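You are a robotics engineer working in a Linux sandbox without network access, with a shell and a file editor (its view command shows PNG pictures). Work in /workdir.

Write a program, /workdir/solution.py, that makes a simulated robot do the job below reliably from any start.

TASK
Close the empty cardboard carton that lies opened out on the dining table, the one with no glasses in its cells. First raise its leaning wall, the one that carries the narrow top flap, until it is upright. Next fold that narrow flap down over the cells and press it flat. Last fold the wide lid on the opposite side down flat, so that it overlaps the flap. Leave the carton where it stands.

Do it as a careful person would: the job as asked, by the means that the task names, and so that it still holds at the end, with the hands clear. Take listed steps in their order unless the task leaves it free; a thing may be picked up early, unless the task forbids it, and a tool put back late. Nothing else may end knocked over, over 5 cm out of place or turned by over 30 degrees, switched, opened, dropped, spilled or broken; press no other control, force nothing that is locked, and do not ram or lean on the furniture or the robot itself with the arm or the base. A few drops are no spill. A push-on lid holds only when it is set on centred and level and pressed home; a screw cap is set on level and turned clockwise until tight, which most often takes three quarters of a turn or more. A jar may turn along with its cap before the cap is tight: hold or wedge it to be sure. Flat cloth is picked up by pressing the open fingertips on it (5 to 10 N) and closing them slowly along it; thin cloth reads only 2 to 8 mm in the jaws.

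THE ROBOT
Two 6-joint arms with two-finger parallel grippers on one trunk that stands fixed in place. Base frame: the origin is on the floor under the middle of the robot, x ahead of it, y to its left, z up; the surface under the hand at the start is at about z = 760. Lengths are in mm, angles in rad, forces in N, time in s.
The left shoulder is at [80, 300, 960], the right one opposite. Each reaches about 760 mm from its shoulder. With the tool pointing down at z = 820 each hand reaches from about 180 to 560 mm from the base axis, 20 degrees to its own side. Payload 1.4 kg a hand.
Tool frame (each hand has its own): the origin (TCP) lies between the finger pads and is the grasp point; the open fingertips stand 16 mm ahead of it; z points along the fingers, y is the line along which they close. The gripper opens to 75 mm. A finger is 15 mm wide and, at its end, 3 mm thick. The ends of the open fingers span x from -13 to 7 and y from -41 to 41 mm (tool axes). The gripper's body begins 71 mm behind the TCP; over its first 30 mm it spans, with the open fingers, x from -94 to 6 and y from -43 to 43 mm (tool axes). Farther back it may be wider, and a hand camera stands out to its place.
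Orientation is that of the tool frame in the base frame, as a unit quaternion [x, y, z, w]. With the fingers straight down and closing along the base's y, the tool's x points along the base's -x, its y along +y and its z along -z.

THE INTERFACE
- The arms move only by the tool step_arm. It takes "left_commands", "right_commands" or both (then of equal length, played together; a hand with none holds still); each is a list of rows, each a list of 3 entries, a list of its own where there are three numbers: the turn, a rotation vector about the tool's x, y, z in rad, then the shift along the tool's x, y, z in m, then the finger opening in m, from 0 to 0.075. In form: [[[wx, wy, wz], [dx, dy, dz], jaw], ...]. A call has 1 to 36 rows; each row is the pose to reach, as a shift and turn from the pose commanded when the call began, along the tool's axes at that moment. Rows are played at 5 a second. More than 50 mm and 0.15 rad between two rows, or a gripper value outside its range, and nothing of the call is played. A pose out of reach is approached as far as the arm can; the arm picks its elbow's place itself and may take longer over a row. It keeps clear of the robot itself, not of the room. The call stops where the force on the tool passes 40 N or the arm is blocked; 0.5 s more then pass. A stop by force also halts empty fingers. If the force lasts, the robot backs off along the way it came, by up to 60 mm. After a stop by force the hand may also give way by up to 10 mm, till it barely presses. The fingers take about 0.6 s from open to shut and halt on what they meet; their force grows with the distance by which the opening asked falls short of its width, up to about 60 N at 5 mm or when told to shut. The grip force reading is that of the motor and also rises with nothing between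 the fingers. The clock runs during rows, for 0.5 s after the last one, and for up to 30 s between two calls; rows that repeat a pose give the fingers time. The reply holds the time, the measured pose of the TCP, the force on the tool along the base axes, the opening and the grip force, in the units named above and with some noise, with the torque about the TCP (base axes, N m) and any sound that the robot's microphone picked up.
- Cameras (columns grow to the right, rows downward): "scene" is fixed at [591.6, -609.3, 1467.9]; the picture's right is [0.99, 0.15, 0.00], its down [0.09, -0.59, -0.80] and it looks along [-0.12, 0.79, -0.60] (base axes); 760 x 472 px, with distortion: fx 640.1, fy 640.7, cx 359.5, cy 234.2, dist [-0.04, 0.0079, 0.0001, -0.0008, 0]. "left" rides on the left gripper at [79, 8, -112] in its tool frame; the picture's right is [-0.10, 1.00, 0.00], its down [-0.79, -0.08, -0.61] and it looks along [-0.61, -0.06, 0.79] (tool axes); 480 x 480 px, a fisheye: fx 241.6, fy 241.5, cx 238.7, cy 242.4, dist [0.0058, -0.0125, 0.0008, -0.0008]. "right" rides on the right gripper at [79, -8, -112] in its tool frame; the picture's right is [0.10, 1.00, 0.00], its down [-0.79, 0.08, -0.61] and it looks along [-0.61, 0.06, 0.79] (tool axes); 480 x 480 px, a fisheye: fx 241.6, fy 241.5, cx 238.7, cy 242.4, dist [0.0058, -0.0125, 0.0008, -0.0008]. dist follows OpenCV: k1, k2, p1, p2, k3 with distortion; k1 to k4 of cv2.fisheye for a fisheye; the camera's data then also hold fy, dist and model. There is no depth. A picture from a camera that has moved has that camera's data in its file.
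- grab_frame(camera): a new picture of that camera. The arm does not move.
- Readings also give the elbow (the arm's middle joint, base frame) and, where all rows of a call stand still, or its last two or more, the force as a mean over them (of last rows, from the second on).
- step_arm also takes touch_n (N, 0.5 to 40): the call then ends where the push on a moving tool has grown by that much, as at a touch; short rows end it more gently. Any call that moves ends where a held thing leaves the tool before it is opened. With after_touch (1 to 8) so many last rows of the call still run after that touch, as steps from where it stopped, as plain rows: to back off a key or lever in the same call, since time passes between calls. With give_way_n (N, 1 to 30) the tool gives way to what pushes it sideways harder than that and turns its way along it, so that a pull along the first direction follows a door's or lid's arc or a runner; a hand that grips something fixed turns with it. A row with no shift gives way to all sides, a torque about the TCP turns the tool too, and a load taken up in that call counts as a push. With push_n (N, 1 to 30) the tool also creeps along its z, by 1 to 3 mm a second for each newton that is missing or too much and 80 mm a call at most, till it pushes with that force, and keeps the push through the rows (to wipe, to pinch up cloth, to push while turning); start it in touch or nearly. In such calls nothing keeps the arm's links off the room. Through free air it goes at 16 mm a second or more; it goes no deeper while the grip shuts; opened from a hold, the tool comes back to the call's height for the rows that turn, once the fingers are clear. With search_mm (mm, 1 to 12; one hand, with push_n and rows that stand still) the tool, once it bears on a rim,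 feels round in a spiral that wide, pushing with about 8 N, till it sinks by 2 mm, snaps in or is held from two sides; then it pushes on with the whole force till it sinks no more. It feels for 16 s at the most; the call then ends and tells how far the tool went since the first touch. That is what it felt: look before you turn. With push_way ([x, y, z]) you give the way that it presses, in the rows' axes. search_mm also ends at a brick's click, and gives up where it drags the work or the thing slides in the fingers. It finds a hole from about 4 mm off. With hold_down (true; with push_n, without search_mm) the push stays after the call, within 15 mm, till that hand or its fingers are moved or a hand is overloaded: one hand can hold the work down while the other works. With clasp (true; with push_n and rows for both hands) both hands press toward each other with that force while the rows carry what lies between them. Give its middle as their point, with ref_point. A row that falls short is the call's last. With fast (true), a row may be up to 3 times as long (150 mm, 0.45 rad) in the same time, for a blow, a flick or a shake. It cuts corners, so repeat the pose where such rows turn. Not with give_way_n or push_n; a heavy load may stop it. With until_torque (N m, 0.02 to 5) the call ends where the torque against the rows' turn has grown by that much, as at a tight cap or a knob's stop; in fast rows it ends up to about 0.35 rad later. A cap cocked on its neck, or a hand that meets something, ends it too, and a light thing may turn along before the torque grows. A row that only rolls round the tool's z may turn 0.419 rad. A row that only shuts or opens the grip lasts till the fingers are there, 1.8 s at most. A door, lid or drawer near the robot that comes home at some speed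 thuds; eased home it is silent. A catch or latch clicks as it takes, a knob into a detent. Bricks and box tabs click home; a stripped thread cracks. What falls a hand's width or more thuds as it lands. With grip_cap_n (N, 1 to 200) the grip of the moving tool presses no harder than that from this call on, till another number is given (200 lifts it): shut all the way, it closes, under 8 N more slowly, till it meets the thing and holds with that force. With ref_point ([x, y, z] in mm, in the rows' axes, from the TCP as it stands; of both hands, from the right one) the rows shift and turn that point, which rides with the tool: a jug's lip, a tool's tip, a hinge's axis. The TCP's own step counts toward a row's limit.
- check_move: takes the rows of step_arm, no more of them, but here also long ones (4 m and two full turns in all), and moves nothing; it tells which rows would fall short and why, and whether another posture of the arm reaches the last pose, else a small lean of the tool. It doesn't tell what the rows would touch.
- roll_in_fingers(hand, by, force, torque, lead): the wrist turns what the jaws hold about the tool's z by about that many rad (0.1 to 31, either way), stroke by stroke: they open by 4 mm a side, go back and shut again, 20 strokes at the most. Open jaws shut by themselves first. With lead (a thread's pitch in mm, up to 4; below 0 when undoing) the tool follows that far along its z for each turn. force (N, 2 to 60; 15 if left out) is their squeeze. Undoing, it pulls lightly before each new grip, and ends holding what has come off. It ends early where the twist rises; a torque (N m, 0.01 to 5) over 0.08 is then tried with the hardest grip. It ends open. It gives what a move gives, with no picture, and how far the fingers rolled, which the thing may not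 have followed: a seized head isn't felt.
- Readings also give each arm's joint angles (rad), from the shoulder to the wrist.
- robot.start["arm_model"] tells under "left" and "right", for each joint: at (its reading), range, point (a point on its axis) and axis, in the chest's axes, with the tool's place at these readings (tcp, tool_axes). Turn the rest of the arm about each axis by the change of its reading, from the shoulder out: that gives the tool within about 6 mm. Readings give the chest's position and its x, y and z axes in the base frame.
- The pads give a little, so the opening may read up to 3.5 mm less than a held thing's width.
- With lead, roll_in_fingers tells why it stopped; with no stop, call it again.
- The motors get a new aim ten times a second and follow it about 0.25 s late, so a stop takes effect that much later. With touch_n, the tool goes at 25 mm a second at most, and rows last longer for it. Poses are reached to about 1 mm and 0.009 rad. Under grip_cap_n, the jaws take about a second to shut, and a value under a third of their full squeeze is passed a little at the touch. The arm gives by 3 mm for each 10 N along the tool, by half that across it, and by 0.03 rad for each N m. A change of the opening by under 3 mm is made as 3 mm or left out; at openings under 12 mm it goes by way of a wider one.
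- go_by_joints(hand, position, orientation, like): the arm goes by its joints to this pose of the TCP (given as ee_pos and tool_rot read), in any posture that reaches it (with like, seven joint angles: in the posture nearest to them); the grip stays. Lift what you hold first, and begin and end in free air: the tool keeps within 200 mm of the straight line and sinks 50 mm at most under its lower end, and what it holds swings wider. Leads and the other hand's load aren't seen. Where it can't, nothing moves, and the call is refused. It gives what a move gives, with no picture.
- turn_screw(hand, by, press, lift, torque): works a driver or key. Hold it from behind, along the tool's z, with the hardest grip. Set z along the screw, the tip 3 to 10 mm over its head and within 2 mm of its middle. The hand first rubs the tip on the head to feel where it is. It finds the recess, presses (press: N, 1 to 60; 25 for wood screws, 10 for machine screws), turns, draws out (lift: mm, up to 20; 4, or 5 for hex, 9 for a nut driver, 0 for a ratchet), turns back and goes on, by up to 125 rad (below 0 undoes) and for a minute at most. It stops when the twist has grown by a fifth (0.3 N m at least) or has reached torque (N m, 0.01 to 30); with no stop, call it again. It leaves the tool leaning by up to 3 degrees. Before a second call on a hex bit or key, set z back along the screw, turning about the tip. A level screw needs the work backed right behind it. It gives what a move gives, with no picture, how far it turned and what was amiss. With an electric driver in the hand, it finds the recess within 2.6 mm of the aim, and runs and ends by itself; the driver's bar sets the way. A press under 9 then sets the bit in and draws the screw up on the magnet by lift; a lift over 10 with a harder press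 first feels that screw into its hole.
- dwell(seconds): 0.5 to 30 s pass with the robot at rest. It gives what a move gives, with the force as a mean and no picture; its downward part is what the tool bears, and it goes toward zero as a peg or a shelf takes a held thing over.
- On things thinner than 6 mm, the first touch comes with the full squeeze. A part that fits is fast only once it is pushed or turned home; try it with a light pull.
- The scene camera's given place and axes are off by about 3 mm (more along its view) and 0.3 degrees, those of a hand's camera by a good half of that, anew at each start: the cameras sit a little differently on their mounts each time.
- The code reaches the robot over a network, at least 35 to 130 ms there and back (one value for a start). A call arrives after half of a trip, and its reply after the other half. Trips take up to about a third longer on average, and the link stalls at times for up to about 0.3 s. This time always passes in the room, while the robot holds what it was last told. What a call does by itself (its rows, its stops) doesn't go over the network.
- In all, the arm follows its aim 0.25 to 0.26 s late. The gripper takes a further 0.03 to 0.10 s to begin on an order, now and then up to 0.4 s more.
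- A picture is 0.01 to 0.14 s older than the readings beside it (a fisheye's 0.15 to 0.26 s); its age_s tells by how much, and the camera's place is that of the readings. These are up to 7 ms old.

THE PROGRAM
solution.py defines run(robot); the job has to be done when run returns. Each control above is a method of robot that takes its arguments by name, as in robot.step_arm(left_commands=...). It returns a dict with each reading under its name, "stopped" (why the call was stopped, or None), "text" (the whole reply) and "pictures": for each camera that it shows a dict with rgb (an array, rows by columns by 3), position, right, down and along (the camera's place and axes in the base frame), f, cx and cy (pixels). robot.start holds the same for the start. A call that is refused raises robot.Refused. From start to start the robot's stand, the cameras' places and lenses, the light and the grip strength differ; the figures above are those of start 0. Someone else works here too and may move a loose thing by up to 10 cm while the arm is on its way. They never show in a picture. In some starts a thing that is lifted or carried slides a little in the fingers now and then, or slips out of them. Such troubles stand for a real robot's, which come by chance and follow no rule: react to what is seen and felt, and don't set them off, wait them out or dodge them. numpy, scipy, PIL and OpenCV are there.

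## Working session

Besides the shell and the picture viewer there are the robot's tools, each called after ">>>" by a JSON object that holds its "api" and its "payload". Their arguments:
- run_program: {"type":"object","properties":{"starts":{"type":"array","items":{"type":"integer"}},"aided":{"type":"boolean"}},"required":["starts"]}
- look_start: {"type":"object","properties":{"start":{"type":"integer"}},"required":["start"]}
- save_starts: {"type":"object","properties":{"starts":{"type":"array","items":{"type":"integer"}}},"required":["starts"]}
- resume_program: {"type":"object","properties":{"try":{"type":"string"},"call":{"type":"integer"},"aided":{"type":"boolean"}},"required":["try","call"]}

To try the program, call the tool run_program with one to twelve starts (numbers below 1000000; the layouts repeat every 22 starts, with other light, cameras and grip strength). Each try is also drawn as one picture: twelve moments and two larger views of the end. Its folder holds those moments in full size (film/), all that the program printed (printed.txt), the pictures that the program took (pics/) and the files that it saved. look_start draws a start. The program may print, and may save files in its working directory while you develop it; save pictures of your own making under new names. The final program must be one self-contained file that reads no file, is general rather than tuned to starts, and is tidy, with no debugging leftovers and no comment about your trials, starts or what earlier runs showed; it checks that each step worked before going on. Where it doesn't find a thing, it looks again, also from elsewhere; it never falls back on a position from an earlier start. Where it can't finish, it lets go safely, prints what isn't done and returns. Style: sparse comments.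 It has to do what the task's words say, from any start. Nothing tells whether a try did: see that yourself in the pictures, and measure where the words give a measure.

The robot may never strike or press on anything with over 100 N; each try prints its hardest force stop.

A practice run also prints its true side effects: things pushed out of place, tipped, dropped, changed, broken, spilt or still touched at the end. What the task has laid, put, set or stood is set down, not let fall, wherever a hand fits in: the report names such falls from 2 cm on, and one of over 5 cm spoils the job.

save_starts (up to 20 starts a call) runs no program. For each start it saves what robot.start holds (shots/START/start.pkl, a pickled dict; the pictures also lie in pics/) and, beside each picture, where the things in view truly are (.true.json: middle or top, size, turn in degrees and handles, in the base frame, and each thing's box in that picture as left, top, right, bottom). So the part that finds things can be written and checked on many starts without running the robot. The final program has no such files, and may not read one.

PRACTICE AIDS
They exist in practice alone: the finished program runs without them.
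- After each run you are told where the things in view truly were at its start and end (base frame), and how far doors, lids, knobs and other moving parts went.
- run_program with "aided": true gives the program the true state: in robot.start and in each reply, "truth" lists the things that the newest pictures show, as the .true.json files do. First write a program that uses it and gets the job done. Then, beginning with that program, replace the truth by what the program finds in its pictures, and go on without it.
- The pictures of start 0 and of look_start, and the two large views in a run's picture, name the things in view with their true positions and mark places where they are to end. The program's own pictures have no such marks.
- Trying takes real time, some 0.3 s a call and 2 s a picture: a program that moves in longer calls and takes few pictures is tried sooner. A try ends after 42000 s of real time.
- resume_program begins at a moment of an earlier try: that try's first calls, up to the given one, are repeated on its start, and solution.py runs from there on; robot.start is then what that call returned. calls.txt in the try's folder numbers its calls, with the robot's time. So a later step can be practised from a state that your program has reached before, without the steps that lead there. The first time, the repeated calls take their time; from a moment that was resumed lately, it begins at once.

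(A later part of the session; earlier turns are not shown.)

```bash
cd /workdir/dev && cat wrap.py && cat rec/926_93.txt | cut -c1-260
```

```text
import sys,pickle,os,time; sys.path.insert(0,'/workdir/dev')
import numpy as np, core
np.set_printoptions(precision=1,suppress=True,linewidth=250)
def tr(l):
    T=l.get('truth')
    if not T: return None
    if isinstance(T,dict): T=T['things']
    return {t['name']:t for t in T}
def state(l):
    T=tr(l)
    if not T or 'shelf carton' not in T: return ''
    c=T['shelf carton']
    return f"| {c['centre'][0]:.0f},{c['centre'][1]:.0f},{c['centre'][2]:.0f} {c['yaw']:.0f} t{c['tilt']} "+' '.join(f"{T['shelf carton '+k]['now']}" for k in['front wall','top flap','lid','slotted tuck','back wall'] if 'shelf carton '+k in T)
LOG=[]
def log(*a): LOG.append(' '.join(map(str,a)))
class Rec:
    def __init__(s,r): s.r=r; s.start=r.start; s.Refused=r.Refused; s.calls=[]
    def __getattr__(s,n):
        def f(**k):
            out=getattr(s.r,n)(**k); s.calls.append((n,k,out)); return out
        return f
def hook():
    J=core.Job; play=J.play
    def p(self,paths,*a,**k):
        who=[f.f_code.co_name for f in(sys._getframe(1),sys._getframe(2))]; who=who[1] if who[0]=='move' else who[0]
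        try: play(self,paths,*a,**k)
        finally:
            l=self.reading; C=self.belief.carton; t=f"{l['clock']:.0f} {who}"
            for h in paths:
                T=np.linalg.inv(C)@self.true_pose(h)
                t+=f" {h[0]} tip{T[:3,3]+16*T[:3,2]} lag{(core.read_pose(l,h)[:3,3]-self.aim[h][:3,3])@C[:3,:3]} F{np.array(l[h+'_wrist_force'])@C[:3,:3]} g{l[h+'_finger_gap']}"
            log(t,l['stopped'] or '',state(l))
    J.play=p
    B=core.Belief; ab=B.absorb; sc=B.scan
    def a(self,view):
        f=ab(self,view)
        log('     fit',view.camera,f and 'n%d sh%.2f sur%.0f sc%.0f %s'%(f['count'],f['share'],f['surprise'],f['score'],'ok' if f['good'] else 'BAD'),self.x[:3],round(np.degrees(self.x[3])%360-360,1),self.angles); return f
    def s(self,views,h):
        r=sc(self,views,h); log('     scan',h,r); return r
    B.absorb=a; B.scan=s
def run(robot,main=None):
    hook(); r=Rec(robot); t=time.process_time()
    try: (main or core.run)(r)
    finally:
        name='/workdir/dev/rec/%d_%d'%tuple(robot.start['pictures']['scene']['position'][:2]); os.makedirs('/workdir/dev/rec',exist_ok=True)
        pickle.dump((robot.start,r.calls),open(name+'.pkl','wb')); open(name+'.txt','w').write('\n'.join(LOG)+'\n'); print(name,'cpu',round(time.process_time()-t))
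     fit scene n263 sh0.85 sur0 sc79 ok [519.7 -61.1 760.4] -134.5 [ 46.3  90.9 100.5]
     fit scene n162 sh0.74 sur1 sc30 ok [592.9  12.3 760.9] -135.0 [ 46.9  90.4 101.4]
     fit scene n263 sh0.86 sur5 sc78 ok [518.  -63.6 760.6] -134.5 [ 46.2  90.8 100.5]
     fit scene n269 sh0.44 sur1 sc-30 BAD [517.4 -45.8 760. ] -125.0 [ 45.  90. 100.]
     fit scene n268 sh0.54 sur0 sc-3 BAD [486.5 -99.2 760. ] -315.0 [ 45.  90. 100.]
8 travel l tip[  10.5 -168.   172.2] lag[-0.1  1.5  6.4] F[-0.1  0.   1.8] g75.0 r tip[163.4  18.3 177.6] lag[-1.4  3.4  2.7] F[-1.8  1.2  1.8] g75.0  | 523,-57,793 -135 t0 45.2 90.0 100.0 0.0 0.0
     fit scene n263 sh0.88 sur0 sc86 ok [519.9 -61.6 760.6] -134.5 [ 46.1  91.4 100.5]
     fit right n183 sh0.89 sur3 sc60 ok [517.6 -60.3 759.6] -134.6 [ 45.8  91.7 100.5]
     fit left n208 sh0.90 sur2 sc71 ok [519.3 -59.3 759.6] -134.7 [ 45.7  91.4 100.5]
     fit scene n263 sh0.87 sur0 sc85 ok [519.9 -61.6 760.5] -134.5 [ 46.1  91.4 100.5]
     fit right n183 sh0.89 sur3 sc60 ok [517.6 -60.2 759.6] -134.6 [ 45.8  91.7 100.5]
     fit left n208 sh0.90 sur2 sc71 ok [519.3 -59.3 759.6] -134.7 [ 45.7  91.5 100.5]
     fit scene n263 sh0.87 sur5 sc83 ok [518.6 -63.7 760.7] -134.5 [ 46.1  91.4 100.4]
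     fit right n183 sh0.90 sur3 sc62 ok [516.4 -61.6 759.7] -134.6 [ 45.8  91.7 100.5]
     fit left n208 sh0.89 sur2 sc70 ok [518.3 -60.4 759.6] -134.7 [ 45.7  91.5 100.5]
     fit scene n162 sh0.72 sur1 sc27 ok [592.8  11.5 760.8] -135.1 [ 46.4  91.  100.9]
     fit right n180 sh0.40 sur0 sc-26 BAD [592.8  11.5 760.8] -135.1 [ 46.4  91.  100.9]
     fit left n202 sh0.51 sur1 sc-7 BAD [592.8  11.5 760.8] -135.1 [ 46.4  91.  100.9]
     fit scene n263 sh0.88 sur2 sc87 ok [519.8 -61.  760.5] -134.5 [ 46.1  91.4 100.5]
     fit right n183 sh0.89 sur3 sc60 ok [517.5 -59.8 759.5] -134.5 [ 45.8  91.7 100.5]
     fit left n208 sh0.90 sur2 sc71 ok [519.3 -59.  759.5] -134.7 [ 45.7  91.4 100.5]
     fit scene n268 sh0.56 sur1 sc1 BAD [486.5 -99.2 760.4] -315.0 [ 46.3  90.9 100.5]
     fit right n190 sh0.52 sur2 sc-6 BAD [486.5 -99.2 760.4] -315.0 [ 46.3  90.9 100.5]
     fit left n99 sh0.62 sur6 sc4 BAD [486.5 -99.2 760.4] -315.0 [ 46.3  90.9 100.5]
15 hold_by_divider r tip[ 69.8  29.9 109.9] lag[-0.3  3.5  5.9] F[-0.1  0.4  1.2] g30.3 l tip[  29.  -203.9  136.7] lag[-0.9  1.4  1.7] F[ 1.1 -0.4  2.5] g0.0  | 523,-57,793 -135 t0 45.2 90.0 100.0 0.0 0.0
     fit scene n256 sh0.90 sur0 sc89 ok [519.4 -59.5 759.7] -134.7 [ 45.5  91.9 100.5]
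     fit right n187 sh0.81 sur2 sc47 ok [517.9 -58.9 759.5] -134.8 [ 45.3  92.  100.3]
     fit left n195 sh0.89 sur1 sc66 ok [518.3 -58.5 759.3] -134.8 [ 45.3  91.9 100.4]
     fit scene n256 sh0.89 sur0 sc88 ok [519.4 -59.7 759.7] -134.6 [ 45.5  91.9 100.5]
     fit right n187 sh0.80 sur2 sc46 ok [517.7 -58.5 759.5] -134.8 [ 45.3  92.  100.3]
     fit left n194 sh0.88 sur1 sc64 ok [518.5 -58.1 759.4] -134.8 [ 45.3  92.  100.3]
     fit scene n253 sh0.73 sur4 sc44 ok [482.5 -97.  759.6] -135.3 [ 45.7  91.5 100.5]
     fit right n175 sh0.58 sur1 sc5 BAD [482.5 -97.  759.6] -135.3 [ 45.7  91.5 100.5]
     fit left n207 sh0.60 sur1 sc10 BAD [482.5 -97.  759.6] -135.3 [ 45.7  91.5 100.5]
     fit scene n162 sh0.71 sur1 sc25 ok [592.6  13.3 759.8] -135.2 [ 45.7  91.5 100.7]
     fit right n147 sh0.47 sur0 sc-11 BAD [592.6  13.3 759.8] -135.2 [ 45.7  91.5 100.7]
     fit left n153 sh0.51 sur0 sc-6 BAD [592.6  13.3 759.8] -135.2 [ 45.7  91.5 100.7]
     fit scene n261 sh0.84 sur3 sc73 ok [519.  -59.  759.7] -134.5 [ 45.5  91.8 100.2]
     fit right n186 sh0.80 sur2 sc45 ok [517.4 -57.9 759.5] -134.7 [ 45.4  92.  100.1]
     fit left n194 sh0.89 sur1 sc65 ok [518.3 -57.6 759.4] -134.8 [ 45.4  91.9 100.1]
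     fit scene n225 sh0.63 sur1 sc18 ok [520.2 -60.2 759.7] -314.8 [ 45.7  91.4 100.8]
     fit right n182 sh0.60 sur1 sc9 BAD [520.2 -60.2 759.7] -314.8 [ 45.7  91.4 100.8]
     fit left n102 sh0.69 sur1 sc13 ok [519.6 -60.7 759.8] -314.6 [ 45.6  91.6 100.8]
23 hold_by_divider r tip[65.7 28.4 55.5] lag[-1.6  1.5  7.2] F[0.  0.7 1.5] g30.3  | 523,-57,793 -135 t0 45.2 90.0 100.0 0.0 0.0
     fit right n128 sh0.71 sur1 sc19 ok [517.5 -58.5 759.2] -134.9 [ 45.2  91.9 100.4]
24 settle r tip[65.4 29.7 51.7] lag[-2.   2.8  6.6] F[-0.1  1.2  2.6] g30.3  | 523,-57,793 -135 t0 45.2 90.0 100.0 0.0 0.0
26 settle r tip[67.7 26.5 48.1] lag[-0.6  2.1  4.9] F[-0.8  0.2  1.1] g30.3  | 523,-57,793 -135 t0 45.2 90.0 100.0 0.0 0.0
29 hold_by_divider r tip[68.  26.3 47.2] lag[-0.6  1.9  4.1] F[ 1.8 -0.   2.3] g1.8  | 523,-57,793 -135 t0 45.3 90.0 100.0 0.0 0.0
     fit scene n243 sh0.86 sur0 sc75 ok [517.8 -59.1 759.2] -134.6 [ 45.2  92.1 100.4]
     fit right n121 sh0.77 sur1 sc26 ok [517.3 -58.7 759.1] -134.6 [ 45.1  92.1 100.4]
     fit left n173 sh0.85 sur0 sc52 ok [517.6 -58.5 759.1] -134.7 [ 45.1  92.1 100.4]
     scan 0 44.0
     scan 1 92.0
     scan 2 98.0
33 raise_wall l tip[  29.  -129.2   32. ] lag[-1.   0.1  3.7] F[ 1.  -2.5  3.1] g0.0  | 523,-57,793 -135 t0 45.4 90.1 100.0 0.0 0.1
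38 raise_wall l tip[ 31.2 -88.4  52.2] lag[ 1.  -2.5 -4.4] F[-0.6 -1.8 -0.7] g0.0  | 523,-57,793 -135 t0 4.2 90.0 100.1 0.0 0.1
39 press l tip[ 31.2 -86.   52.7] lag[ 0.2 -2.8 -3. ] F[ 0.1 -1.5 -0.5] g0.0  | 523,-57,793 -135 t0 0.8 90.0 100.1 0.0 0.1
41 press l tip[ 30.7 -83.9  53.3] lag[ 0.9 -3.9 -2.6] F[ 1.  -4.   1.4] g0.0  | 524,-58,793 -135 t0 -0.0 90.0 100.1 0.0 0.1
42 press l tip[ 30.9 -81.8  53.3] lag[ 0.9 -4.5 -2.3] F[ 0.6 -4.6  1.9] g0.0  | 526,-59,793 -135 t0 -0.0 90.0 100.1 0.0 0.1
44 press l tip[ 32.1 -79.3  52.3] lag[ 1.2 -5.7 -4. ] F[ 0.3 -4.8  3. ] g0.0  | 527,-61,793 -135 t0 -0.0 90.0 100.1 0.0 0.1
45 press l tip[ 33.3 -78.4  50.5] lag[ 2.5 -6.9 -5.4] F[ 1.6 -3.5  1.3] g0.0  | 528,-62,793 -136 t0 -0.0 90.0 100.1 0.0 0.1
46 press l tip[ 34.4 -76.4  50.3] lag[ 3.4 -8.1 -5.4] F[ 0.1 -5.4  2.9] g0.0  | 530,-63,793 -136 t0 -0.0 90.0 100.1 0.0 0.1
50 raise_wall l tip[  31.6 -151.3  135.2] lag[ 1.6 -1.2 -5.4] F[ 0.7 -0.6 -1.5] g0.0  | 527,-62,793 -135 t0 -0.0 90.0 100.1 0.1 0.1
     fit scene n222 sh0.79 sur4 sc50 ok [520.9 -62.8 759.1] -135.4 [ -0.1  92.2 100.4]
     fit right n113 sh0.63 sur0 sc8 ok [520.6 -62.8 759. ] -135.4 [ -0.1  92.2 100.4]
     fit left n109 sh0.91 sur1 sc39 ok [520.7 -62.9 759.2] -135.3 [ -0.3  92.2 100.4]
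     scan 0 0.0
53 fold_flap l tip[  30.6 -110.4   95.4] lag[ 0.5 -2.2  0.1] F[ 0.4 -5.   1.1] g0.0  | 527,-61,793 -135 t0 -0.0 90.0 100.1 0.1 0.2
62 fold_flap l tip[ 28.4 -45.6  73.4] lag[-1.2 -1.6  2.3] F[-0.2 -2.6  1.6] g0.0  | 527,-61,793 -135 t0 -0.0 2.2 100.2 0.1 0.2
63 press l tip[ 28.3 -45.   71.7] lag[-1.5 -0.8  3.6] F[-0.3 -3.   2.2] g0.0  | 527,-61,793 -135 t0 -0.0 -0.0 100.2 0.1 0.2
65 press l tip[ 29.  -43.3  72.3] lag[-1.4  0.7  6.2] F[ 1.6 -4.2  3.1] g0.0  | 527,-61,793 -135 t0 -0.0 -0.0 100.2 0.1 0.2
66 press l tip[ 28.6 -41.5  71.9] lag[-1.8  2.5  8.9] F[ 0.5 -4.   3. ] g0.0  | 527,-61,793 -135 t0 -0.0 -0.0 100.2 0.1 0.2
68 press l tip[ 28.3 -39.7  72.5] lag[-2.1  3.7 12. ] F[ 0.4 -4.2  3.6] g0.0  | 527,-62,793 -135 t0 -0.0 -0.0 100.2 0.1 0.2
69 press l tip[ 28.2 -39.   71.3] lag[-2.1  4.9 14.6] F[ 0.7 -3.5  3.8] g0.0  | 527,-62,793 -135 t0 -0.0 -0.0 100.2 0.1 0.2
70 press l tip[ 27.9 -37.6  70.9] lag[-2.5  6.3 17.3] F[ 0.3 -3.5  4.6] g0.0  | 527,-62,793 -135 t0 -0.0 -0.0 100.3 0.1 0.2
72 press l tip[ 27.7 -35.2  71.9] lag[-2.5  8.2 20. ] F[ 0.5 -4.9  4.2] g0.0  | 527,-62,793 -135 t0 -0.0 -0.0 100.3 0.1 0.2
73 press l tip[ 27.4 -34.   71.8] lag[-2.4  9.3 22.7] F[ 0.1 -3.7  4.3] g0.0  | 527,-62,793 -135 t0 -0.0 -0.0 100.3 0.1 0.2
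76 fold_flap l tip[ 14.2 -71.7 124. ] lag[-1.2  3.3 -1.7] F[-1.   3.7 -0.8] g0.0  | 527,-61,793 -135 t0 0.4 -0.0 100.3 0.1 0.3
     fit scene n205 sh0.75 sur1 sc41 ok [521.1 -63.3 759.2] -135.2 [ -0.5  -0.8 100.5]
     fit right n106 sh0.77 sur1 sc22 ok [520.7 -63.2 759.2] -135.2 [ -0.5   0.5 100.5]
     fit left n128 sh0.87 sur1 sc41 ok [521.  -63.2 759. ] -135.2 [ -0.4   0.3 100.5]
     scan 1 2.0
80 hold_by_flap l tip[ 14.  -63.3  82.3] lag[-1.3  2.5  5.8] F[-0.4 -0.4  2.3] g0.0  | 526,-61,793 -135 t0 0.3 -0.0 100.3 0.1 0.3
81 settle l tip[ 13.6 -66.   76.9] lag[-1.5  1.9  4.7] F[0.1 0.8 1.5] g0.0  | 526,-61,793 -135 t0 0.3 -0.0 100.3 0.1 0.3
83 press l tip[ 13.8 -66.4  72.4] lag[-1.   1.8  4. ] F[ 0.1 -0.4  1.6] g0.0  | 526,-61,793 -135 t0 0.3 -0.0 100.3 0.1 0.3
84 press l tip[ 13.5 -65.3  71.6] lag[-1.4  2.5  5.4] F[0.3 0.1 2.8] g0.0  | 526,-61,793 -135 t0 0.2 -0.0 100.3 0.1 0.3
85 press l tip[ 14.6 -64.4  70.9] lag[-1.4  3.6  8.2] F[ 0.5 -0.1  2.8] g0.0  | 527,-61,793 -135 t0 -0.0 -0.0 100.4 0.1 0.3
87 press l tip[ 15.4 -63.3  71. ] lag[-1.3  4.7 10.8] F[ 0.6 -0.9  3.3] g0.0  | 527,-61,793 -135 t0 -0.0 -0.0 100.4 0.1 0.3
88 press l tip[ 14.  -61.6  70.7] lag[-1.6  6.3 13.6] F[ 0.4 -2.8  2.7] g0.0  | 527,-61,793 -135 t0 -0.0 -0.0 100.4 0.1 0.3
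90 press l tip[ 14.7 -59.9  70.5] lag[-1.8  7.6 16.3] F[ 0.2 -1.2  2.8] g0.0  | 527,-61,793 -135 t0 -0.0 -0.0 100.4 0.1 0.3
91 press l tip[ 13.7 -59.2  70. ] lag[-1.8  8.6 18.8] F[ 0.2 -2.   4.5] g0.0  | 527,-61,793 -135 t0 -0.0 -0.0 100.4 0.1 0.3
92 press l tip[ 14.4 -57.6  70.2] lag[-1.8 10.  21.7] F[-0.1 -2.1  4.7] g0.0  | 527,-61,793 -135 t0 -0.0 -0.0 100.4 0.1 0.3
94 fold_lid r tip[67.3 24.4 47.1] lag[-1.   3.6  4.1] F[-0.4  0.7  1.2] g29.7  | 527,-61,793 -135 t0 -0.0 -0.0 100.4 0.1 0.3
96 fold_lid r tip[69.7 23.2 94.1] lag[ 2.1 -0.4 -7.8] F[-2.3  1.6 -2.1] g29.7  | 527,-61,793 -135 t0 -0.0 -0.0 100.4 0.1 0.3
99 fold_lid r tip[159.6 145.  175.9] lag[-0.5 -2.   1.2] F[ 1.4 -5.5 -1.4] g0.0  | 527,-61,793 -135 t0 -0.0 -0.0 100.4 0.1 0.4
     fit right n181 sh0.90 sur6 sc60 ok [519.2 -66.  759.2] -135.6 [ -0.3   0.2 100.5]
     scan 2 100.0
101 fold_lid r tip[ 61.1 136.4 154.8] lag[ 1.3 -0.5  3.8] F[ 6.6 -6.7 -0.8] g0.0  | 527,-61,793 -135 t0 -0.0 -0.0 100.5 0.1 0.4
110 fold_lid r tip[ 57.6 -13.3  80.1] lag[-1.9  1.9  5.7] F[0.3 1.1 1.8] g0.0  | 527,-61,793 -135 t0 -0.0 -0.0 0.2 0.1 -0.0
112 press r tip[ 55.9 -13.5  79.1] lag[-3.4  2.7  8. ] F[0.6 1.1 2. ] g0.0  | 527,-61,793 -135 t0 -0.0 -0.0 -0.0 0.1 -0.0
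113 press r tip[ 54.1 -12.5  79.4] lag[-5.   3.6 11.4] F[ 0.8 -0.9  3.1] g0.0  | 527,-61,793 -135 t0 -0.0 -0.0 -0.0 0.1 -0.0
114 press r tip[ 51.6 -11.1  78.8] lag[-7.4  4.5 14. ] F[-0.7  0.7  3.8] g0.0  | 527,-61,793 -135 t0 -0.0 -0.0 -0.0 0.1 -0.0
116 press r tip[ 50.2 -10.4  78.4] lag[-9.   5.7 16.9] F[0.2 0.9 4.7] g0.0  | 527,-61,793 -135 t0 -0.0 -0.0 -0.0 0.1 -0.0
117 press r tip[46.8 -8.9 78.5] lag[-11.9   6.7  19.9] F[0.7 0.  5.1] g0.0  | 527,-61,793 -135 t0 -0.0 -0.0 -0.0 0.1 -0.0
119 press r tip[43.9 -7.7 79. ] lag[-14.    7.4  23. ] F[0.1 0.1 5. ] g0.0  | 527,-61,793 -135 t0 -0.0 -0.0 -0.0 0.1 -0.0
120 press r tip[42.6 -8.3 78. ] lag[0. 0. 0.] F[-0.1  0.4  5.4] g0.0  | 527,-61,793 -135 t0 -0.0 -0.0 -0.0 0.1 -0.0
122 let_go r tip[121.4   3.4 112.8] lag[  9.1  -6.2 -23.1] F[-2.8  0.5 -1. ] g0.0  | 527,-61,793 -135 t0 -0.0 -0.0 -0.0 0.1 -0.0
124 let_go l tip[  11.6 -135.3  106. ] lag[-1.3  3.4 -0.5] F[-0.3  4.2 -2.5] g0.0  | 526,-61,793 -135 t0 5.5 -0.0 2.1 0.1 0.0
128 travel l tip[-167.7 -344.6  115.6] lag[0.7 3.2 6.5] F[-0.6 -0.   1.4] g0.0 r tip[263.9  77.6 102.4] lag[10.5 -6.4 -8.4] F[-0.1 -0.1  1.4] g0.0  | 526,-61,793 -135 t0 5.5 -0.0 2.1 0.1 0.0
```

```bash
cd /workdir && ls runs/009_start1 runs/009_start1/film; cat runs/009_start1/printed.txt
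```

```text
runs/009_start1:
calls.txt
film
film.png
pics
printed.txt
solution.py

runs/009_start1/film:
00_0s.png
01_8s.png
02_15s.png
03_29s.png
04_38s.png
05_50s.png
06_61s.png
07_72s.png
08_83s.png
09_101s.png
10_116s.png
11_128s.png
Trouble the right hand fell short of its aim
/workdir/dev/rec/926_93 cpu 18
```

```bash
cd /workdir/dev && sed -n 332,466p core.py
```

```text
            index, pixels, normals, rim = (a[self.is_free(found[1])] for a in found)
            if len(index) < 25:
                return None
            offset, clarity = self.offsets(pixels, normals, rim, reach)
            moved = [self.project(apply(T @ twist(y), outline(angles + y[6:])[0][index])) for y in x + nudges]
            J = ((moved - pixels) * normals).sum(2).T / nudges.diagonal()
            change = np.zeros(9)
            for scale in (0.6, 0.6, 0.3, 0.3, 0.3, 0.3):
                weight = clarity / (1 + ((offset - J @ change) / (reach * scale)) ** 2) ** 2 / 4
                information = J.T @ (weight[:, None] * J) + prior
                change = np.linalg.solve(information, J.T @ (weight * offset) - prior @ x)
            x = x + change
        hits = clarity * (np.abs(offset - J @ change) < 1.5)
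        surprise = x @ prior @ x
        return dict(x=x, spread=np.linalg.inv(information), share=hits.mean(), surprise=surprise, count=len(hits),
                    score=(hits - 0.55).sum() - 0.5 * surprise)

    def track(self, T, angles, spread):
        """Fit the outline near where it is expected."""
        guesses = [np.zeros(6)]
        pixels = self.edges(T, angles)[1]
        pixels = pixels[self.is_free(pixels)]
        if len(pixels) < 25:
            return None
        middle = np.median(pixels, axis=0)
        sight, slid = self.ray(middle), []
        wide = np.trace(spread[3:6, 3:6]) > 0.03 ** 2
        for spin in (-0.04, 0, 0.04) if wide else (0,):
            for depth in (-12, 0, 12) if wide else (0,):
                tried = shifted(turned_about(self.eye, spin * sight) @ T, depth * sight)
                score, shift = self.slide(tried, angles, 44 if wide else 20)
                slid.append((score, turned_about(self.eye, np.cross(sight, self.ray(middle + shift))) @ tried))
        guesses += [between(T, tried) for _, tried in sorted(slid, key=lambda s: -s[0])[:2]]
        fits = [self.fit(T, angles, spread, guess) for guess in guesses]
        return max(filter(None, fits), key=lambda f: f["score"], default=None)

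    def search(self, angles):
        """Likely (x, y, z, yaw) of the carton anywhere within reach, best first."""
        card = cv2.blur(self.card.astype(np.float32), (31, 31))
        found = []
        for x in range(300, 801, 100):
            for y in range(-400, 401, 100):
                middle = np.array([x, y, TABLE_Z + 50])
                distance, pixel = np.linalg.norm(middle - self.eye), self.project(middle)
                i, j = np.clip(pixel.astype(int), 0, self.last)
                ahead = (middle - self.eye) @ self.axes[2] > 0.3 * distance
                if not ahead or np.abs(pixel - (i, j)).max() > 40 or card[j, i] < 0.15:
                    continue
                reach = min(75, int(66 * self.picture["f"] / distance))
                for yaw in np.radians(range(0, 360, 5)):
                    score, shift = self.slide(standing(x, y, TABLE_Z, yaw), angles, reach, 3)
                    found.append((score, pixel + shift, yaw))
        places = []
        for _, pixel, yaw in sorted(found, key=lambda f: -f[0])[:60]:
            d = self.ray(pixel)
            p = self.eye + d * (TABLE_Z + 50 - self.eye[2]) / min(d[2], -0.05)
            if all(np.hypot(p[0] - a, p[1] - b) > 20 or np.cos(yaw - c) < 0.99 for a, b, _, c in places):
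                places.append((p[0], p[1], TABLE_Z, yaw))
        return places[:5]


class Belief:
    """Kalman filter over the carton's place and hinges, the arms' joint offsets and the scene camera's error."""

    PLACE, ANGLES = slice(0, 4), slice(4, 7)
    ERRORS = {"left": slice(7, 13), "right": slice(13, 19), "scene": slice(19, 25)}

    def __init__(self, arms):
        self.arms, self.placed = arms, False
        self.x = np.r_[0, 0, TABLE_Z, 0, OPENED_OUT, np.zeros(18)]
        joints = np.radians([1, 1.5, 2, 2.5, 2.5, 2.5])
        self.P = np.diag(np.square(np.r_[1, 1, 4, 1, 4, 3, 4, joints, joints, 4, 4, 4, 0.006, 0.006, 0.006]))

    @property
    def carton(self):
        return standing(*self.x[self.PLACE])

    @property
    def angles(self):
        return self.x[self.ANGLES].copy()

    def offsets(self, hand):
        return self.x[self.ERRORS[hand]]

    def reset(self, i, value, sigma):
        self.P[i], self.P[:, i] = 0, 0
        self.x[i], self.P[i, i] = value, sigma ** 2

    def set_angle(self, hinge, value):
        self.reset(self.ANGLES.start + hinge, value, 4)

    def loosen(self, shift, yaw):
        self.P[[0, 1, 3], [0, 1, 3]] += np.square([shift, shift, yaw])

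    def moved_to(self, place):
        other = copy.copy(self)
        other.x, other.P, other.placed = self.x.copy(), self.P.copy(), True
        if place is not None:
            for i, sigma in ((0, 25), (1, 25), (3, 0.12)):
                other.reset(i, place[i], sigma)
        return other

    def apparent(self, view, x=None):
        """The carton's pose as it appears from where the camera is said to be."""
        x = self.x if x is None else x
        error = x[self.ERRORS[view.camera]]
        if view.joints is None:
            wrong = shifted(turned_about(view.eye, error[3:]), error[:3])
        else:
            arm = self.arms[view.camera]
            wrong = arm.place(view.joints) @ np.linalg.inv(arm.place(view.joints + error))
        return wrong @ standing(*x[self.PLACE])

    def absorb(self, view):
        """Match the outline in a view and, if it fits, learn from it. Returns the fit."""
        T = self.apparent(view)
        G = np.zeros((9, len(self.x)))
        G[:6] = np.transpose([between(T, self.apparent(view, y)) for y in self.x + 1e-4 * np.eye(len(self.x))]) / 1e-4
        G[6:, self.ANGLES] = np.eye(3)
        play = (1.0, 0.001) if view.joints is None else (2.0, 0.007)
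        lever = np.eye(9)
        lever[:3, 3:6] = np.cross(np.eye(3), apply(np.linalg.inv(T), view.eye))
        spread = G @ self.P @ G.T + lever @ np.diag(np.square(np.repeat([*play, 0.7], 3))) @ lever.T
        fit = view.track(T, self.angles, spread)
        if fit:
            fit["good"] = fit["share"] > 0.62 and fit["surprise"] < 45
            if fit["good"]:
                gain = self.P @ G.T @ np.linalg.inv(spread)
                self.x = self.x + gain @ fit["x"]
                self.P = self.P + gain @ (fit["spread"] - spread) @ gain.T
        return fit

    def scan(self, views, hinge):
        """The hinge's angle that the views support best, out of all it can take."""
        poses, angles = [self.apparent(view) for view in views], self.angles
```

View /workdir/runs/009_start1/film.png

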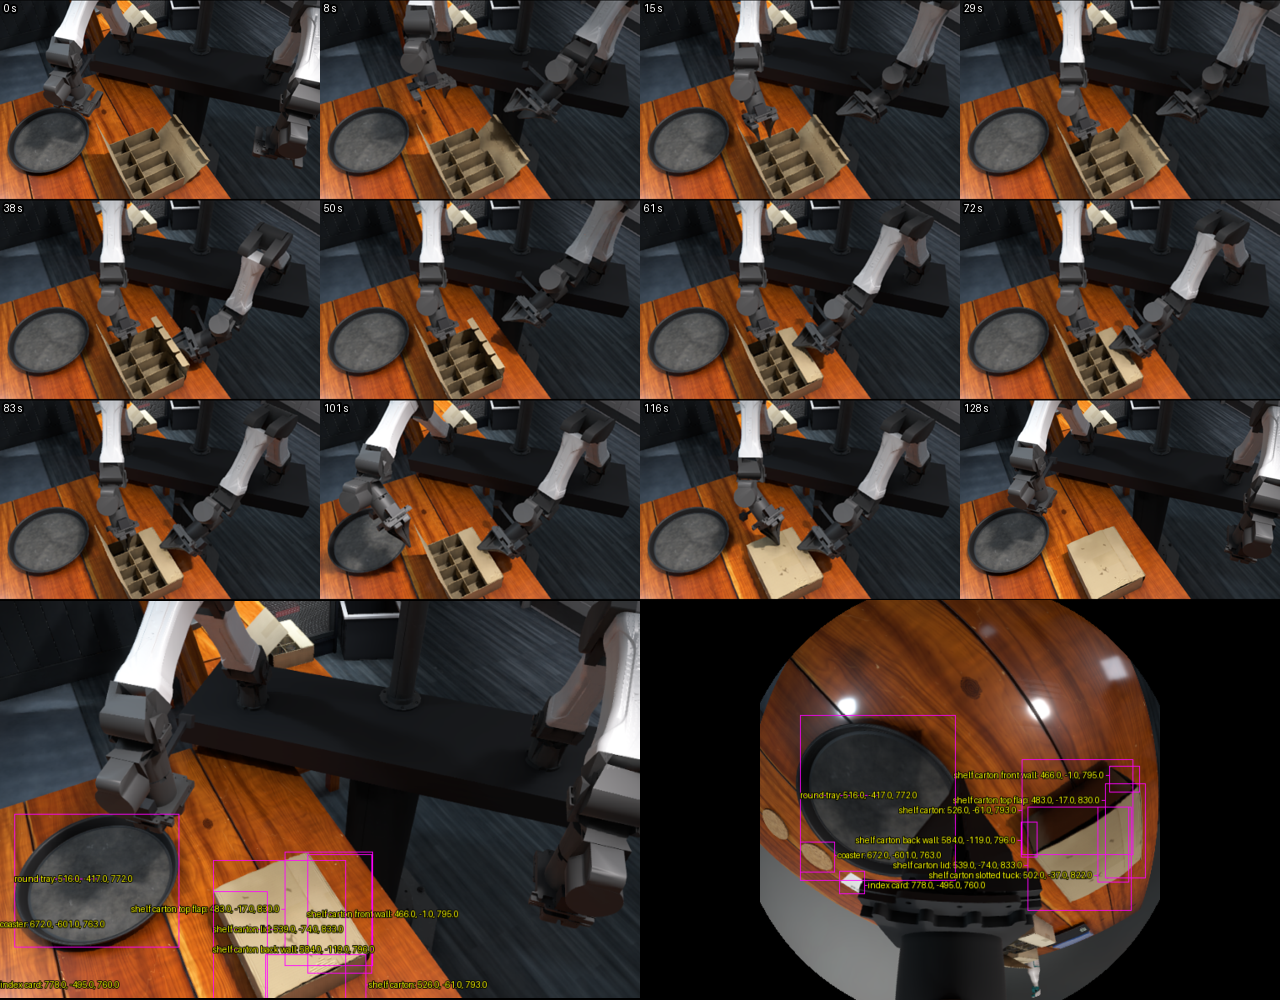

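```bash
cd /workdir && cat > solution.py <<'E'
import sys; sys.path.insert(0,'/workdir/dev')
import numpy as np, core
from scipy.spatial.transform import Rotation
def run(robot):
    s=robot.start
    print([k for k in s])
    def go(hand,d,n):
        r=robot.step_arm(**{hand+'_commands':[[[0,0,0],list(np.array(d)*min(1,(i+1)/n)),0.075] for i in range(n+2)]})
        print(r['stopped'],r[hand+'_ee_pos'],'|',r['text'][:600].replace('\n',' / '),'\n'); return r
    go('left',[0,0,-0.15],5)
    r=go('left',[-0.45,0,0],12)
    print([k for k in r])
    go('left',[0.45,0,0],12)
    r=robot.go_by_joints(hand='left',position=[397,300,1030],orientation=[0,1,0,0],like=s['left_joint angles'])
    print(r['stopped'],r['left_ee_pos'],r['left_tool_rot'],r['text'][:400].replace('\n',' / '),'\n')
    go('left',[0,0,0],1)
    go('left',[0,0,-0.02],2)
    go('left',[0,0,0.02],2)
    go('right',[0,0,-0.15],5)
    go('left',[0,-0.3,0],10)
    go('right',[0,0.3,0],10)
    go('right',[0,-0.3,0],10)
    go('left',[0,0.3,0],10)
E
```

```text
(no output)
```

>>> {"api": "run_program", "payload": {"starts": [1], "aided": true}}

```text
start 1: the program crashed; ended at 4 s after 4 calls; force stops 0; side effects: none; picture: runs/010_start1/film.png
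truly, at the start (base frame, mm): shelf carton front wall middle [449.0, 18.0, 785.0], turned to 45.2 degrees (shut 0.0, open 90.0); shelf carton top flap middle [419.0, 47.0, 827.0], turned to 90.0 degrees (shut 0.0, open 100.0); shelf carton lid middle [589.0, -122.0, 892.0], turned to 100.0 degrees (shut 0.0, open 100.0); round tray middle [516.0, -417.0, 772.0], turned -135.0 degrees; shelf carton slotted tuck middle [411.0, 56.0, 853.0], turned to 0.0 degrees (shut 0.0, open 80.0); shelf carton back wall middle [581.0, -114.0, 796.0], turned to 0.0 degrees (shut 0.0, open 90.0); shelf carton middle [523.0, -57.0, 793.0], turned -135.0 degrees; coaster middle [672.0, -601.0, 763.0], turned -135.0 degrees; index card middle [778.0, -495.0, 760.0], turned -131.0 degrees
truly, at the end (base frame, mm): shelf carton front wall middle [449.0, 18.0, 785.0], turned to 45.2 degrees (shut 0.0, open 90.0); shelf carton top flap middle [419.0, 47.0, 827.0], turned to 90.0 degrees (shut 0.0, open 100.0); shelf carton lid middle [589.0, -122.0, 892.0], turned to 100.0 degrees (shut 0.0, open 100.0); round tray middle [516.0, -417.0, 772.0], turned -135.0 degrees; shelf carton back wall middle [581.0, -114.0, 796.0], turned to 0.0 degrees (shut 0.0, open 90.0); shelf carton middle [523.0, -57.0, 793.0], turned -135.0 degrees; shelf carton slotted tuck middle [411.0, 56.0, 853.0], turned to 0.0 degrees (shut 0.0, open 80.0); coaster middle [672.0, -601.0, 763.0], turned -135.0 degrees; index card middle [778.0, -495.0, 760.0], turned -131.0 degrees
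truly, parts that move: shelf carton front wall turns from 0 (shut) to 90 (open) degrees: 45.2 at the start, 45.2 to 45.2 on the way, 45.2 at the end; shelf carton top flap turns from 0 (shut) to 100 (open) degrees: 90 at the start, 90 to 90 on the way, 90 at the end; shelf carton lid turns from 0 (shut) to 100 (open) degrees: 100 at the start, 100 to 100 on the way, 100 at the end; shelf carton slotted tuck turns from 0 (shut) to 80 (open) degrees: 0 at the start, 0 to 0 on the way, 0 at the end; shelf carton back wall turns from 0 (shut) to 90 (open) degrees: 0 at the start, 0 to 0 on the way, 0 at the end
0.1, -0.2, -1.4] / right_ft_torque: [0.0, 0.0, 0 

None [401.9, 299.7, 1010.6] | clock: 2.4 / left_ee_pos: [401.9, 299.7, 1010.6] / left_tool_rot: [0.004, 1.0, 0.005, 0.008] / left_wrist_force: [1.4, 0.4, 1.6] / left_ft_torque: [0.03, 0.07, -0.01] / left_finger_gap: 75.0 / left_finger_force: 0.0 / left_joint angles: [0.005, 0.452, 0.0, 1.141, 1.531, 1.581, -0.002] / left_elbow: [195.1, 299.1, 1197.1] / left hand out of reach, approached as far as the arm can: row 1 (row 1: joint 4 at its end (1 is at the shoulder); short by 29.0 mm and 0.0 rad) / right_ee_pos: [398.7, -303.5, 884.9] / right_tool_rot: [0.001, 1.0, -0.004, 0.003] / right_wrist_force: [-0.4, -0.4, 0.1] / right_ft_torque: [0.02, 0.01,  

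['stopped', 'text', 'clock', 'left_ee_pos', 'left_tool_rot', 'left_wrist_force', 'left_ft_torque', 'left_finger_gap', 'left_finger_force', 'left_joint angles', 'left_elbow', 'left hand out of reach, approached as far as the arm can', 'right_ee_pos', 'right_tool_rot', 'right_wrist_force', 'right_ft_torque', 'right_finger_gap', 'right_finger_force', 'right_joint angles', 'right_elbow', "left joints allow a turn about the tool's z of", 'chest position', 'chest axes', 'truth', 'pictures']
None [161.3, 304.4, 1005.4] | clock: 4.4 / left_ee_pos: [161.3, 304.4, 1005.4] / left_tool_rot: [0.004, 1.0, 0.006, 0.009] / left_wrist_force: [0.7, -0.4, 1.6] / left_ft_torque: [-0.02, -0.04, 0.03] / left_finger_gap: 75.0 / left_finger_force: 0.0 / left_joint angles: [-0.014, -0.496, 0.0, 2.089, 1.529, 1.583, -0.021] / left_elbow: [-46.1, 299.0, 1192.0] / left hand out of reach, approached as far as the arm can: row 7 (row 7: joint 4 at its end (1 is at the shoulder); short by 18.0 mm and 0.0 rad) / right_ee_pos: [398.7, -303.3, 884.9] / right_tool_rot: [0.001, 1.0, -0.004, 0.003] / right_wrist_force: [0.4, -0.7, 0.2] / right_ft_torque: [-0.01, -0 

Traceback (most recent call last):
  File "solution.py", line 14, in run
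    r=robot.go_by_joints(hand='left',position=[397,300,1030],orientation=[0,1,0,0],like=s['left_joint angles'])
Refused: it found no way there; nothing moved
```

```bash
cd /workdir && cat runs/010_start1/printed.txt | cut -c1-700 | head -8; cat > solution.py <<'E'
import sys; sys.path.insert(0,'/workdir/dev')
import numpy as np, core
from scipy.spatial.transform import Rotation
def run(robot):
    s=robot.start
    def show(r,hand): print(r['stopped'],r[hand+'_ee_pos'],r[hand+'_tool_rot'],{k:r[k] for k in r if k not in s and k not in('text','stopped')})
    def go(hand,d,n):
        r=robot.step_arm(**{hand+'_commands':[[[0,0,0],list(np.array(d)*min(1,(i+1)/n)),0.075] for i in range(n+2)]})
        show(r,hand); return r
    go('left',[0,0,-0.15],5)
    r=robot.go_by_joints(hand='left',position=[397,300,980],orientation=[0,1,0,0],like=s['left_joint angles'])
    show(r,'left')
    go('left',[0,0,0],1)
    go('left',[0,0,-0.02],2)
    go('left',[0,0,0.02],2)
    go('left',[0,0,0.02],2)
    go('left',[0,0,-0.02],2)
    go('right',[0,0,-0.1],5)
    go('left',[0.05,-0.3,0],10)
    go('right',[0.05,0.3,0],10)
    go('right',[-0.05,-0.3,0],10)
    go('left',[-0.05,0.3,0],10)
    r=robot.go_by_joints(hand='right',position=[397,-300,980],orientation=[0,1,0,0],like=s['right_joint angles'])
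    show(r,'right')
    r=robot.go_by_joints(hand='right',position=[397,-300,980],orientation=[0,1,0,0],like=s['right_joint angles'])
    show(r,'right')
E
```

```text
['stopped', 'text', 'clock', 'left_ee_pos', 'left_tool_rot', 'left_wrist_force', 'left_ft_torque', 'left_finger_gap', 'left_finger_force', 'left_joint angles', 'left_elbow', 'right_ee_pos', 'right_tool_rot', 'right_wrist_force', 'right_ft_torque', 'right_finger_gap', 'right_finger_force', 'right_joint angles', 'right_elbow', 'chest position', 'chest axes', 'truth', 'pictures', 'arm_model']
None [394.5, 300.2, 1008.3] | clock: 1.6 / left_ee_pos: [394.5, 300.2, 1008.3] / left_tool_rot: [0.004, 1.0, 0.005, -0.001] / left_wrist_force: [3.1, -0.6, 0.9] / left_ft_torque: [0.02, 0.01, -0.01] / left_finger_gap: 75.0 / left_finger_force: 0.0 / left_joint angles: [0.005, 0.436, 0.0, 1.18, 1.527, 1.581, -0.003] / left_elbow: [190.9, 298.9, 1199.1] / left hand out of reach, approached as far as the arm can: row 5 (row 5: joint 4 at its end (1 is at the shoulder); short by 23.0 mm and 0.0 rad) / right_ee_pos: [398.7, -303.3, 884.9] / right_tool_rot: [0.001, 1.0, -0.004, 0.003] / right_wrist_force: [0.1, -0.2, -1.4] / right_ft_torque: [0.0, 0.0, 0 

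None [401.9, 299.7, 1010.6] | clock: 2.4 / left_ee_pos: [401.9, 299.7, 1010.6] / left_tool_rot: [0.004, 1.0, 0.005, 0.008] / left_wrist_force: [1.4, 0.4, 1.6] / left_ft_torque: [0.03, 0.07, -0.01] / left_finger_gap: 75.0 / left_finger_force: 0.0 / left_joint angles: [0.005, 0.452, 0.0, 1.141, 1.531, 1.581, -0.002] / left_elbow: [195.1, 299.1, 1197.1] / left hand out of reach, approached as far as the arm can: row 1 (row 1: joint 4 at its end (1 is at the shoulder); short by 29.0 mm and 0.0 rad) / right_ee_pos: [398.7, -303.5, 884.9] / right_tool_rot: [0.001, 1.0, -0.004, 0.003] / right_wrist_force: [-0.4, -0.4, 0.1] / right_ft_torque: [0.02, 0.01,  

['stopped', 'text', 'clock', 'left_ee_pos', 'left_tool_rot', 'left_wrist_force', 'left_ft_torque', 'left_finger_gap', 'left_finger_force', 'left_joint angles', 'left_elbow', 'left hand out of reach, approached as far as the arm can', 'right_ee_pos', 'right_tool_rot', 'right_wrist_force', 'right_ft_torque', 'right_finger_gap', 'right_finger_force', 'right_joint angles', 'right_elbow', "left joints allow a turn about the tool's z of", 'chest position', 'chest axes', 'truth', 'pictures']
None [161.3, 304.4, 1005.4] | clock: 4.4 / left_ee_pos: [161.3, 304.4, 1005.4] / left_tool_rot: [0.004, 1.0, 0.006, 0.009] / left_wrist_force: [0.7, -0.4, 1.6] / left_ft_torque: [-0.02, -0.04, 0.03] / left_finger_gap: 75.0 / left_finger_force: 0.0 / left_joint angles: [-0.014, -0.496, 0.0, 2.089, 1.529, 1.583, -0.021] / left_elbow: [-46.1, 299.0, 1192.0] / left hand out of reach, approached as far as the arm can: row 7 (row 7: joint 4 at its end (1 is at the shoulder); short by 18.0 mm and 0.0 rad) / right_ee_pos: [398.7, -303.3, 884.9] / right_tool_rot: [0.001, 1.0, -0.004, 0.003] / right_wrist_force: [0.4, -0.7, 0.2] / right_ft_torque: [-0.01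, -0 
```

>>> {"api": "run_program", "payload": {"starts": [1], "aided": true}}

```text
start 1: the program ran to its end; ended at 24 s after 14 calls; force stops 0; side effects: none; picture: runs/011_start1/film.png
truly, at the start (base frame, mm): shelf carton front wall middle [449.0, 18.0, 785.0], turned to 45.2 degrees (shut 0.0, open 90.0); shelf carton top flap middle [419.0, 47.0, 827.0], turned to 90.0 degrees (shut 0.0, open 100.0); shelf carton lid middle [589.0, -122.0, 892.0], turned to 100.0 degrees (shut 0.0, open 100.0); round tray middle [516.0, -417.0, 772.0], turned -135.0 degrees; shelf carton slotted tuck middle [411.0, 56.0, 853.0], turned to 0.0 degrees (shut 0.0, open 80.0); shelf carton back wall middle [581.0, -114.0, 796.0], turned to 0.0 degrees (shut 0.0, open 90.0); shelf carton middle [523.0, -57.0, 793.0], turned -135.0 degrees; coaster middle [672.0, -601.0, 763.0], turned -135.0 degrees; index card middle [778.0, -495.0, 760.0], turned -131.0 degrees
truly, at the end (base frame, mm): shelf carton front wall middle [449.0, 18.0, 785.0], turned to 45.2 degrees (shut 0.0, open 90.0); shelf carton top flap middle [419.0, 47.0, 827.0], turned to 90.0 degrees (shut 0.0, open 100.0); shelf carton lid middle [589.0, -122.0, 892.0], turned to 100.0 degrees (shut 0.0, open 100.0); round tray middle [516.0, -417.0, 772.0], turned -135.0 degrees; shelf carton slotted tuck middle [411.0, 56.0, 853.0], turned to 0.0 degrees (shut 0.0, open 80.0); shelf carton back wall middle [581.0, -114.0, 796.0], turned to 0.0 degrees (shut 0.0, open 90.0); shelf carton middle [523.0, -57.0, 793.0], turned -135.0 degrees
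truly, parts that move: shelf carton front wall turns from 0 (shut) to 90 (open) degrees: 45.2 at the start, 45.2 to 45.2 on the way, 45.2 at the end; shelf carton top flap turns from 0 (shut) to 100 (open) degrees: 90 at the start, 90 to 90 on the way, 90 at the end; shelf carton lid turns from 0 (shut) to 100 (open) degrees: 100 at the start, 100 to 100 on the way, 100 at the end; shelf carton slotted tuck turns from 0 (shut) to 80 (open) degrees: 0 at the start, 0 to 0 on the way, 0 at the end; shelf carton back wall turns from 0 (shut) to 90 (open) degrees: 0 at the start, 0 to 0 on the way, 0 at the end
 4 at its end (1 is at the shoulder); short by 23.0 mm and 0.0 rad)', "left joints allow a turn about the tool's z of": [2.094, -2.094]}
None [397.9, 299.7, 980.4] [0.003, 1.0, 0.003, -0.001] {}
None [397.7, 300.1, 980.0] [0.003, 1.0, 0.003, -0.002] {'left_mean force': [3.33, -0.15, 1.58], 'right_mean force': [-0.2, -0.32, -0.11], "left joints allow a turn about the tool's z of": [2.094, -2.094]}
None [395.4, 300.5, 998.1] [0.002, 1.0, 0.003, -0.002] {'left_mean force': [-3.07, -0.38, -2.73], 'right_mean force': [-0.09, 0.1, -0.24], "left joints allow a turn about the tool's z of": [2.094, -2.094]}
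None [397.4, 300.5, 978.8] [0.002, 1.0, 0.003, -0.002] {'left_mean force': [4.85, -0.41, 2.14], 'right_mean force': [-0.08, -0.23, 0.18], "left joints allow a turn about the tool's z of": [2.094, -2.094]}
None [397.7, 300.2, 959.2] [0.002, 1.0, 0.003, -0.003] {'left_mean force': [4.71, -0.36, 2.0], 'right_mean force': [-0.17, -0.09, -0.02], "left joints allow a turn about the tool's z of": [2.094, -2.094]}
None [397.2, 300.1, 977.5] [0.003, 1.0, 0.003, -0.003] {'left_mean force': [-3.25, -0.29, -2.26], 'right_mean force': [-0.12, 0.1, -0.37], "left joints allow a turn about the tool's z of": [2.094, -2.094]}
None [396.3, -303.3, 980.3] [0.001, 1.0, -0.003, -0.004] {'left_mean force': [-2.27, 0.26, -2.01], 'right_mean force': [-2.32, -0.49, -2.49], "right joints allow a turn about the tool's z of": [2.094, -2.094]}
None [349.7, 31.6, 982.8] [0.003, 1.0, -0.004, 0.005] {'left hand out of reach, approached as far as the arm can': 'row 10 (row 10: joint 4 at its end (1 is at the shoulder); short by 31.0 mm and 0.0 rad)', "left joints allow a turn about the tool's z of": [0.175, -1.396]}
None [364.5, -108.0, 983.5] [0.0, 1.0, 0.002, 0.005] {'right hand out of reach, approached as far as the arm can': 'row 7 (row 7: the arm would meet the other arm; short by 15.0 mm and 0.0 rad)', "right joints allow a turn about the tool's z of": [1.571, 0.0]}
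None [419.0, -410.5, 987.1] [0.002, 1.0, -0.01, 0.017] {'left_mean force': [-4.87, 3.9, -2.34], 'right_mean force': [-8.13, 2.4, -3.81], "right joints allow a turn about the tool's z of": [2.443, -1.745]}
None [399.5, 331.1, 981.7] [-0.001, 1.0, 0.004, 0.005] {'left_mean force': [-5.58, -0.24, -2.38], 'right_mean force': [-6.05, 1.97, -2.79], "left joints allow a turn about the tool's z of": [1.92, -2.269]}
None [398.6, -299.9, 978.4] [-0.001, 1.0, -0.003, -0.003] {}
None [398.3, -299.5, 978.2] [-0.002, 1.0, -0.003, -0.004] {}
```

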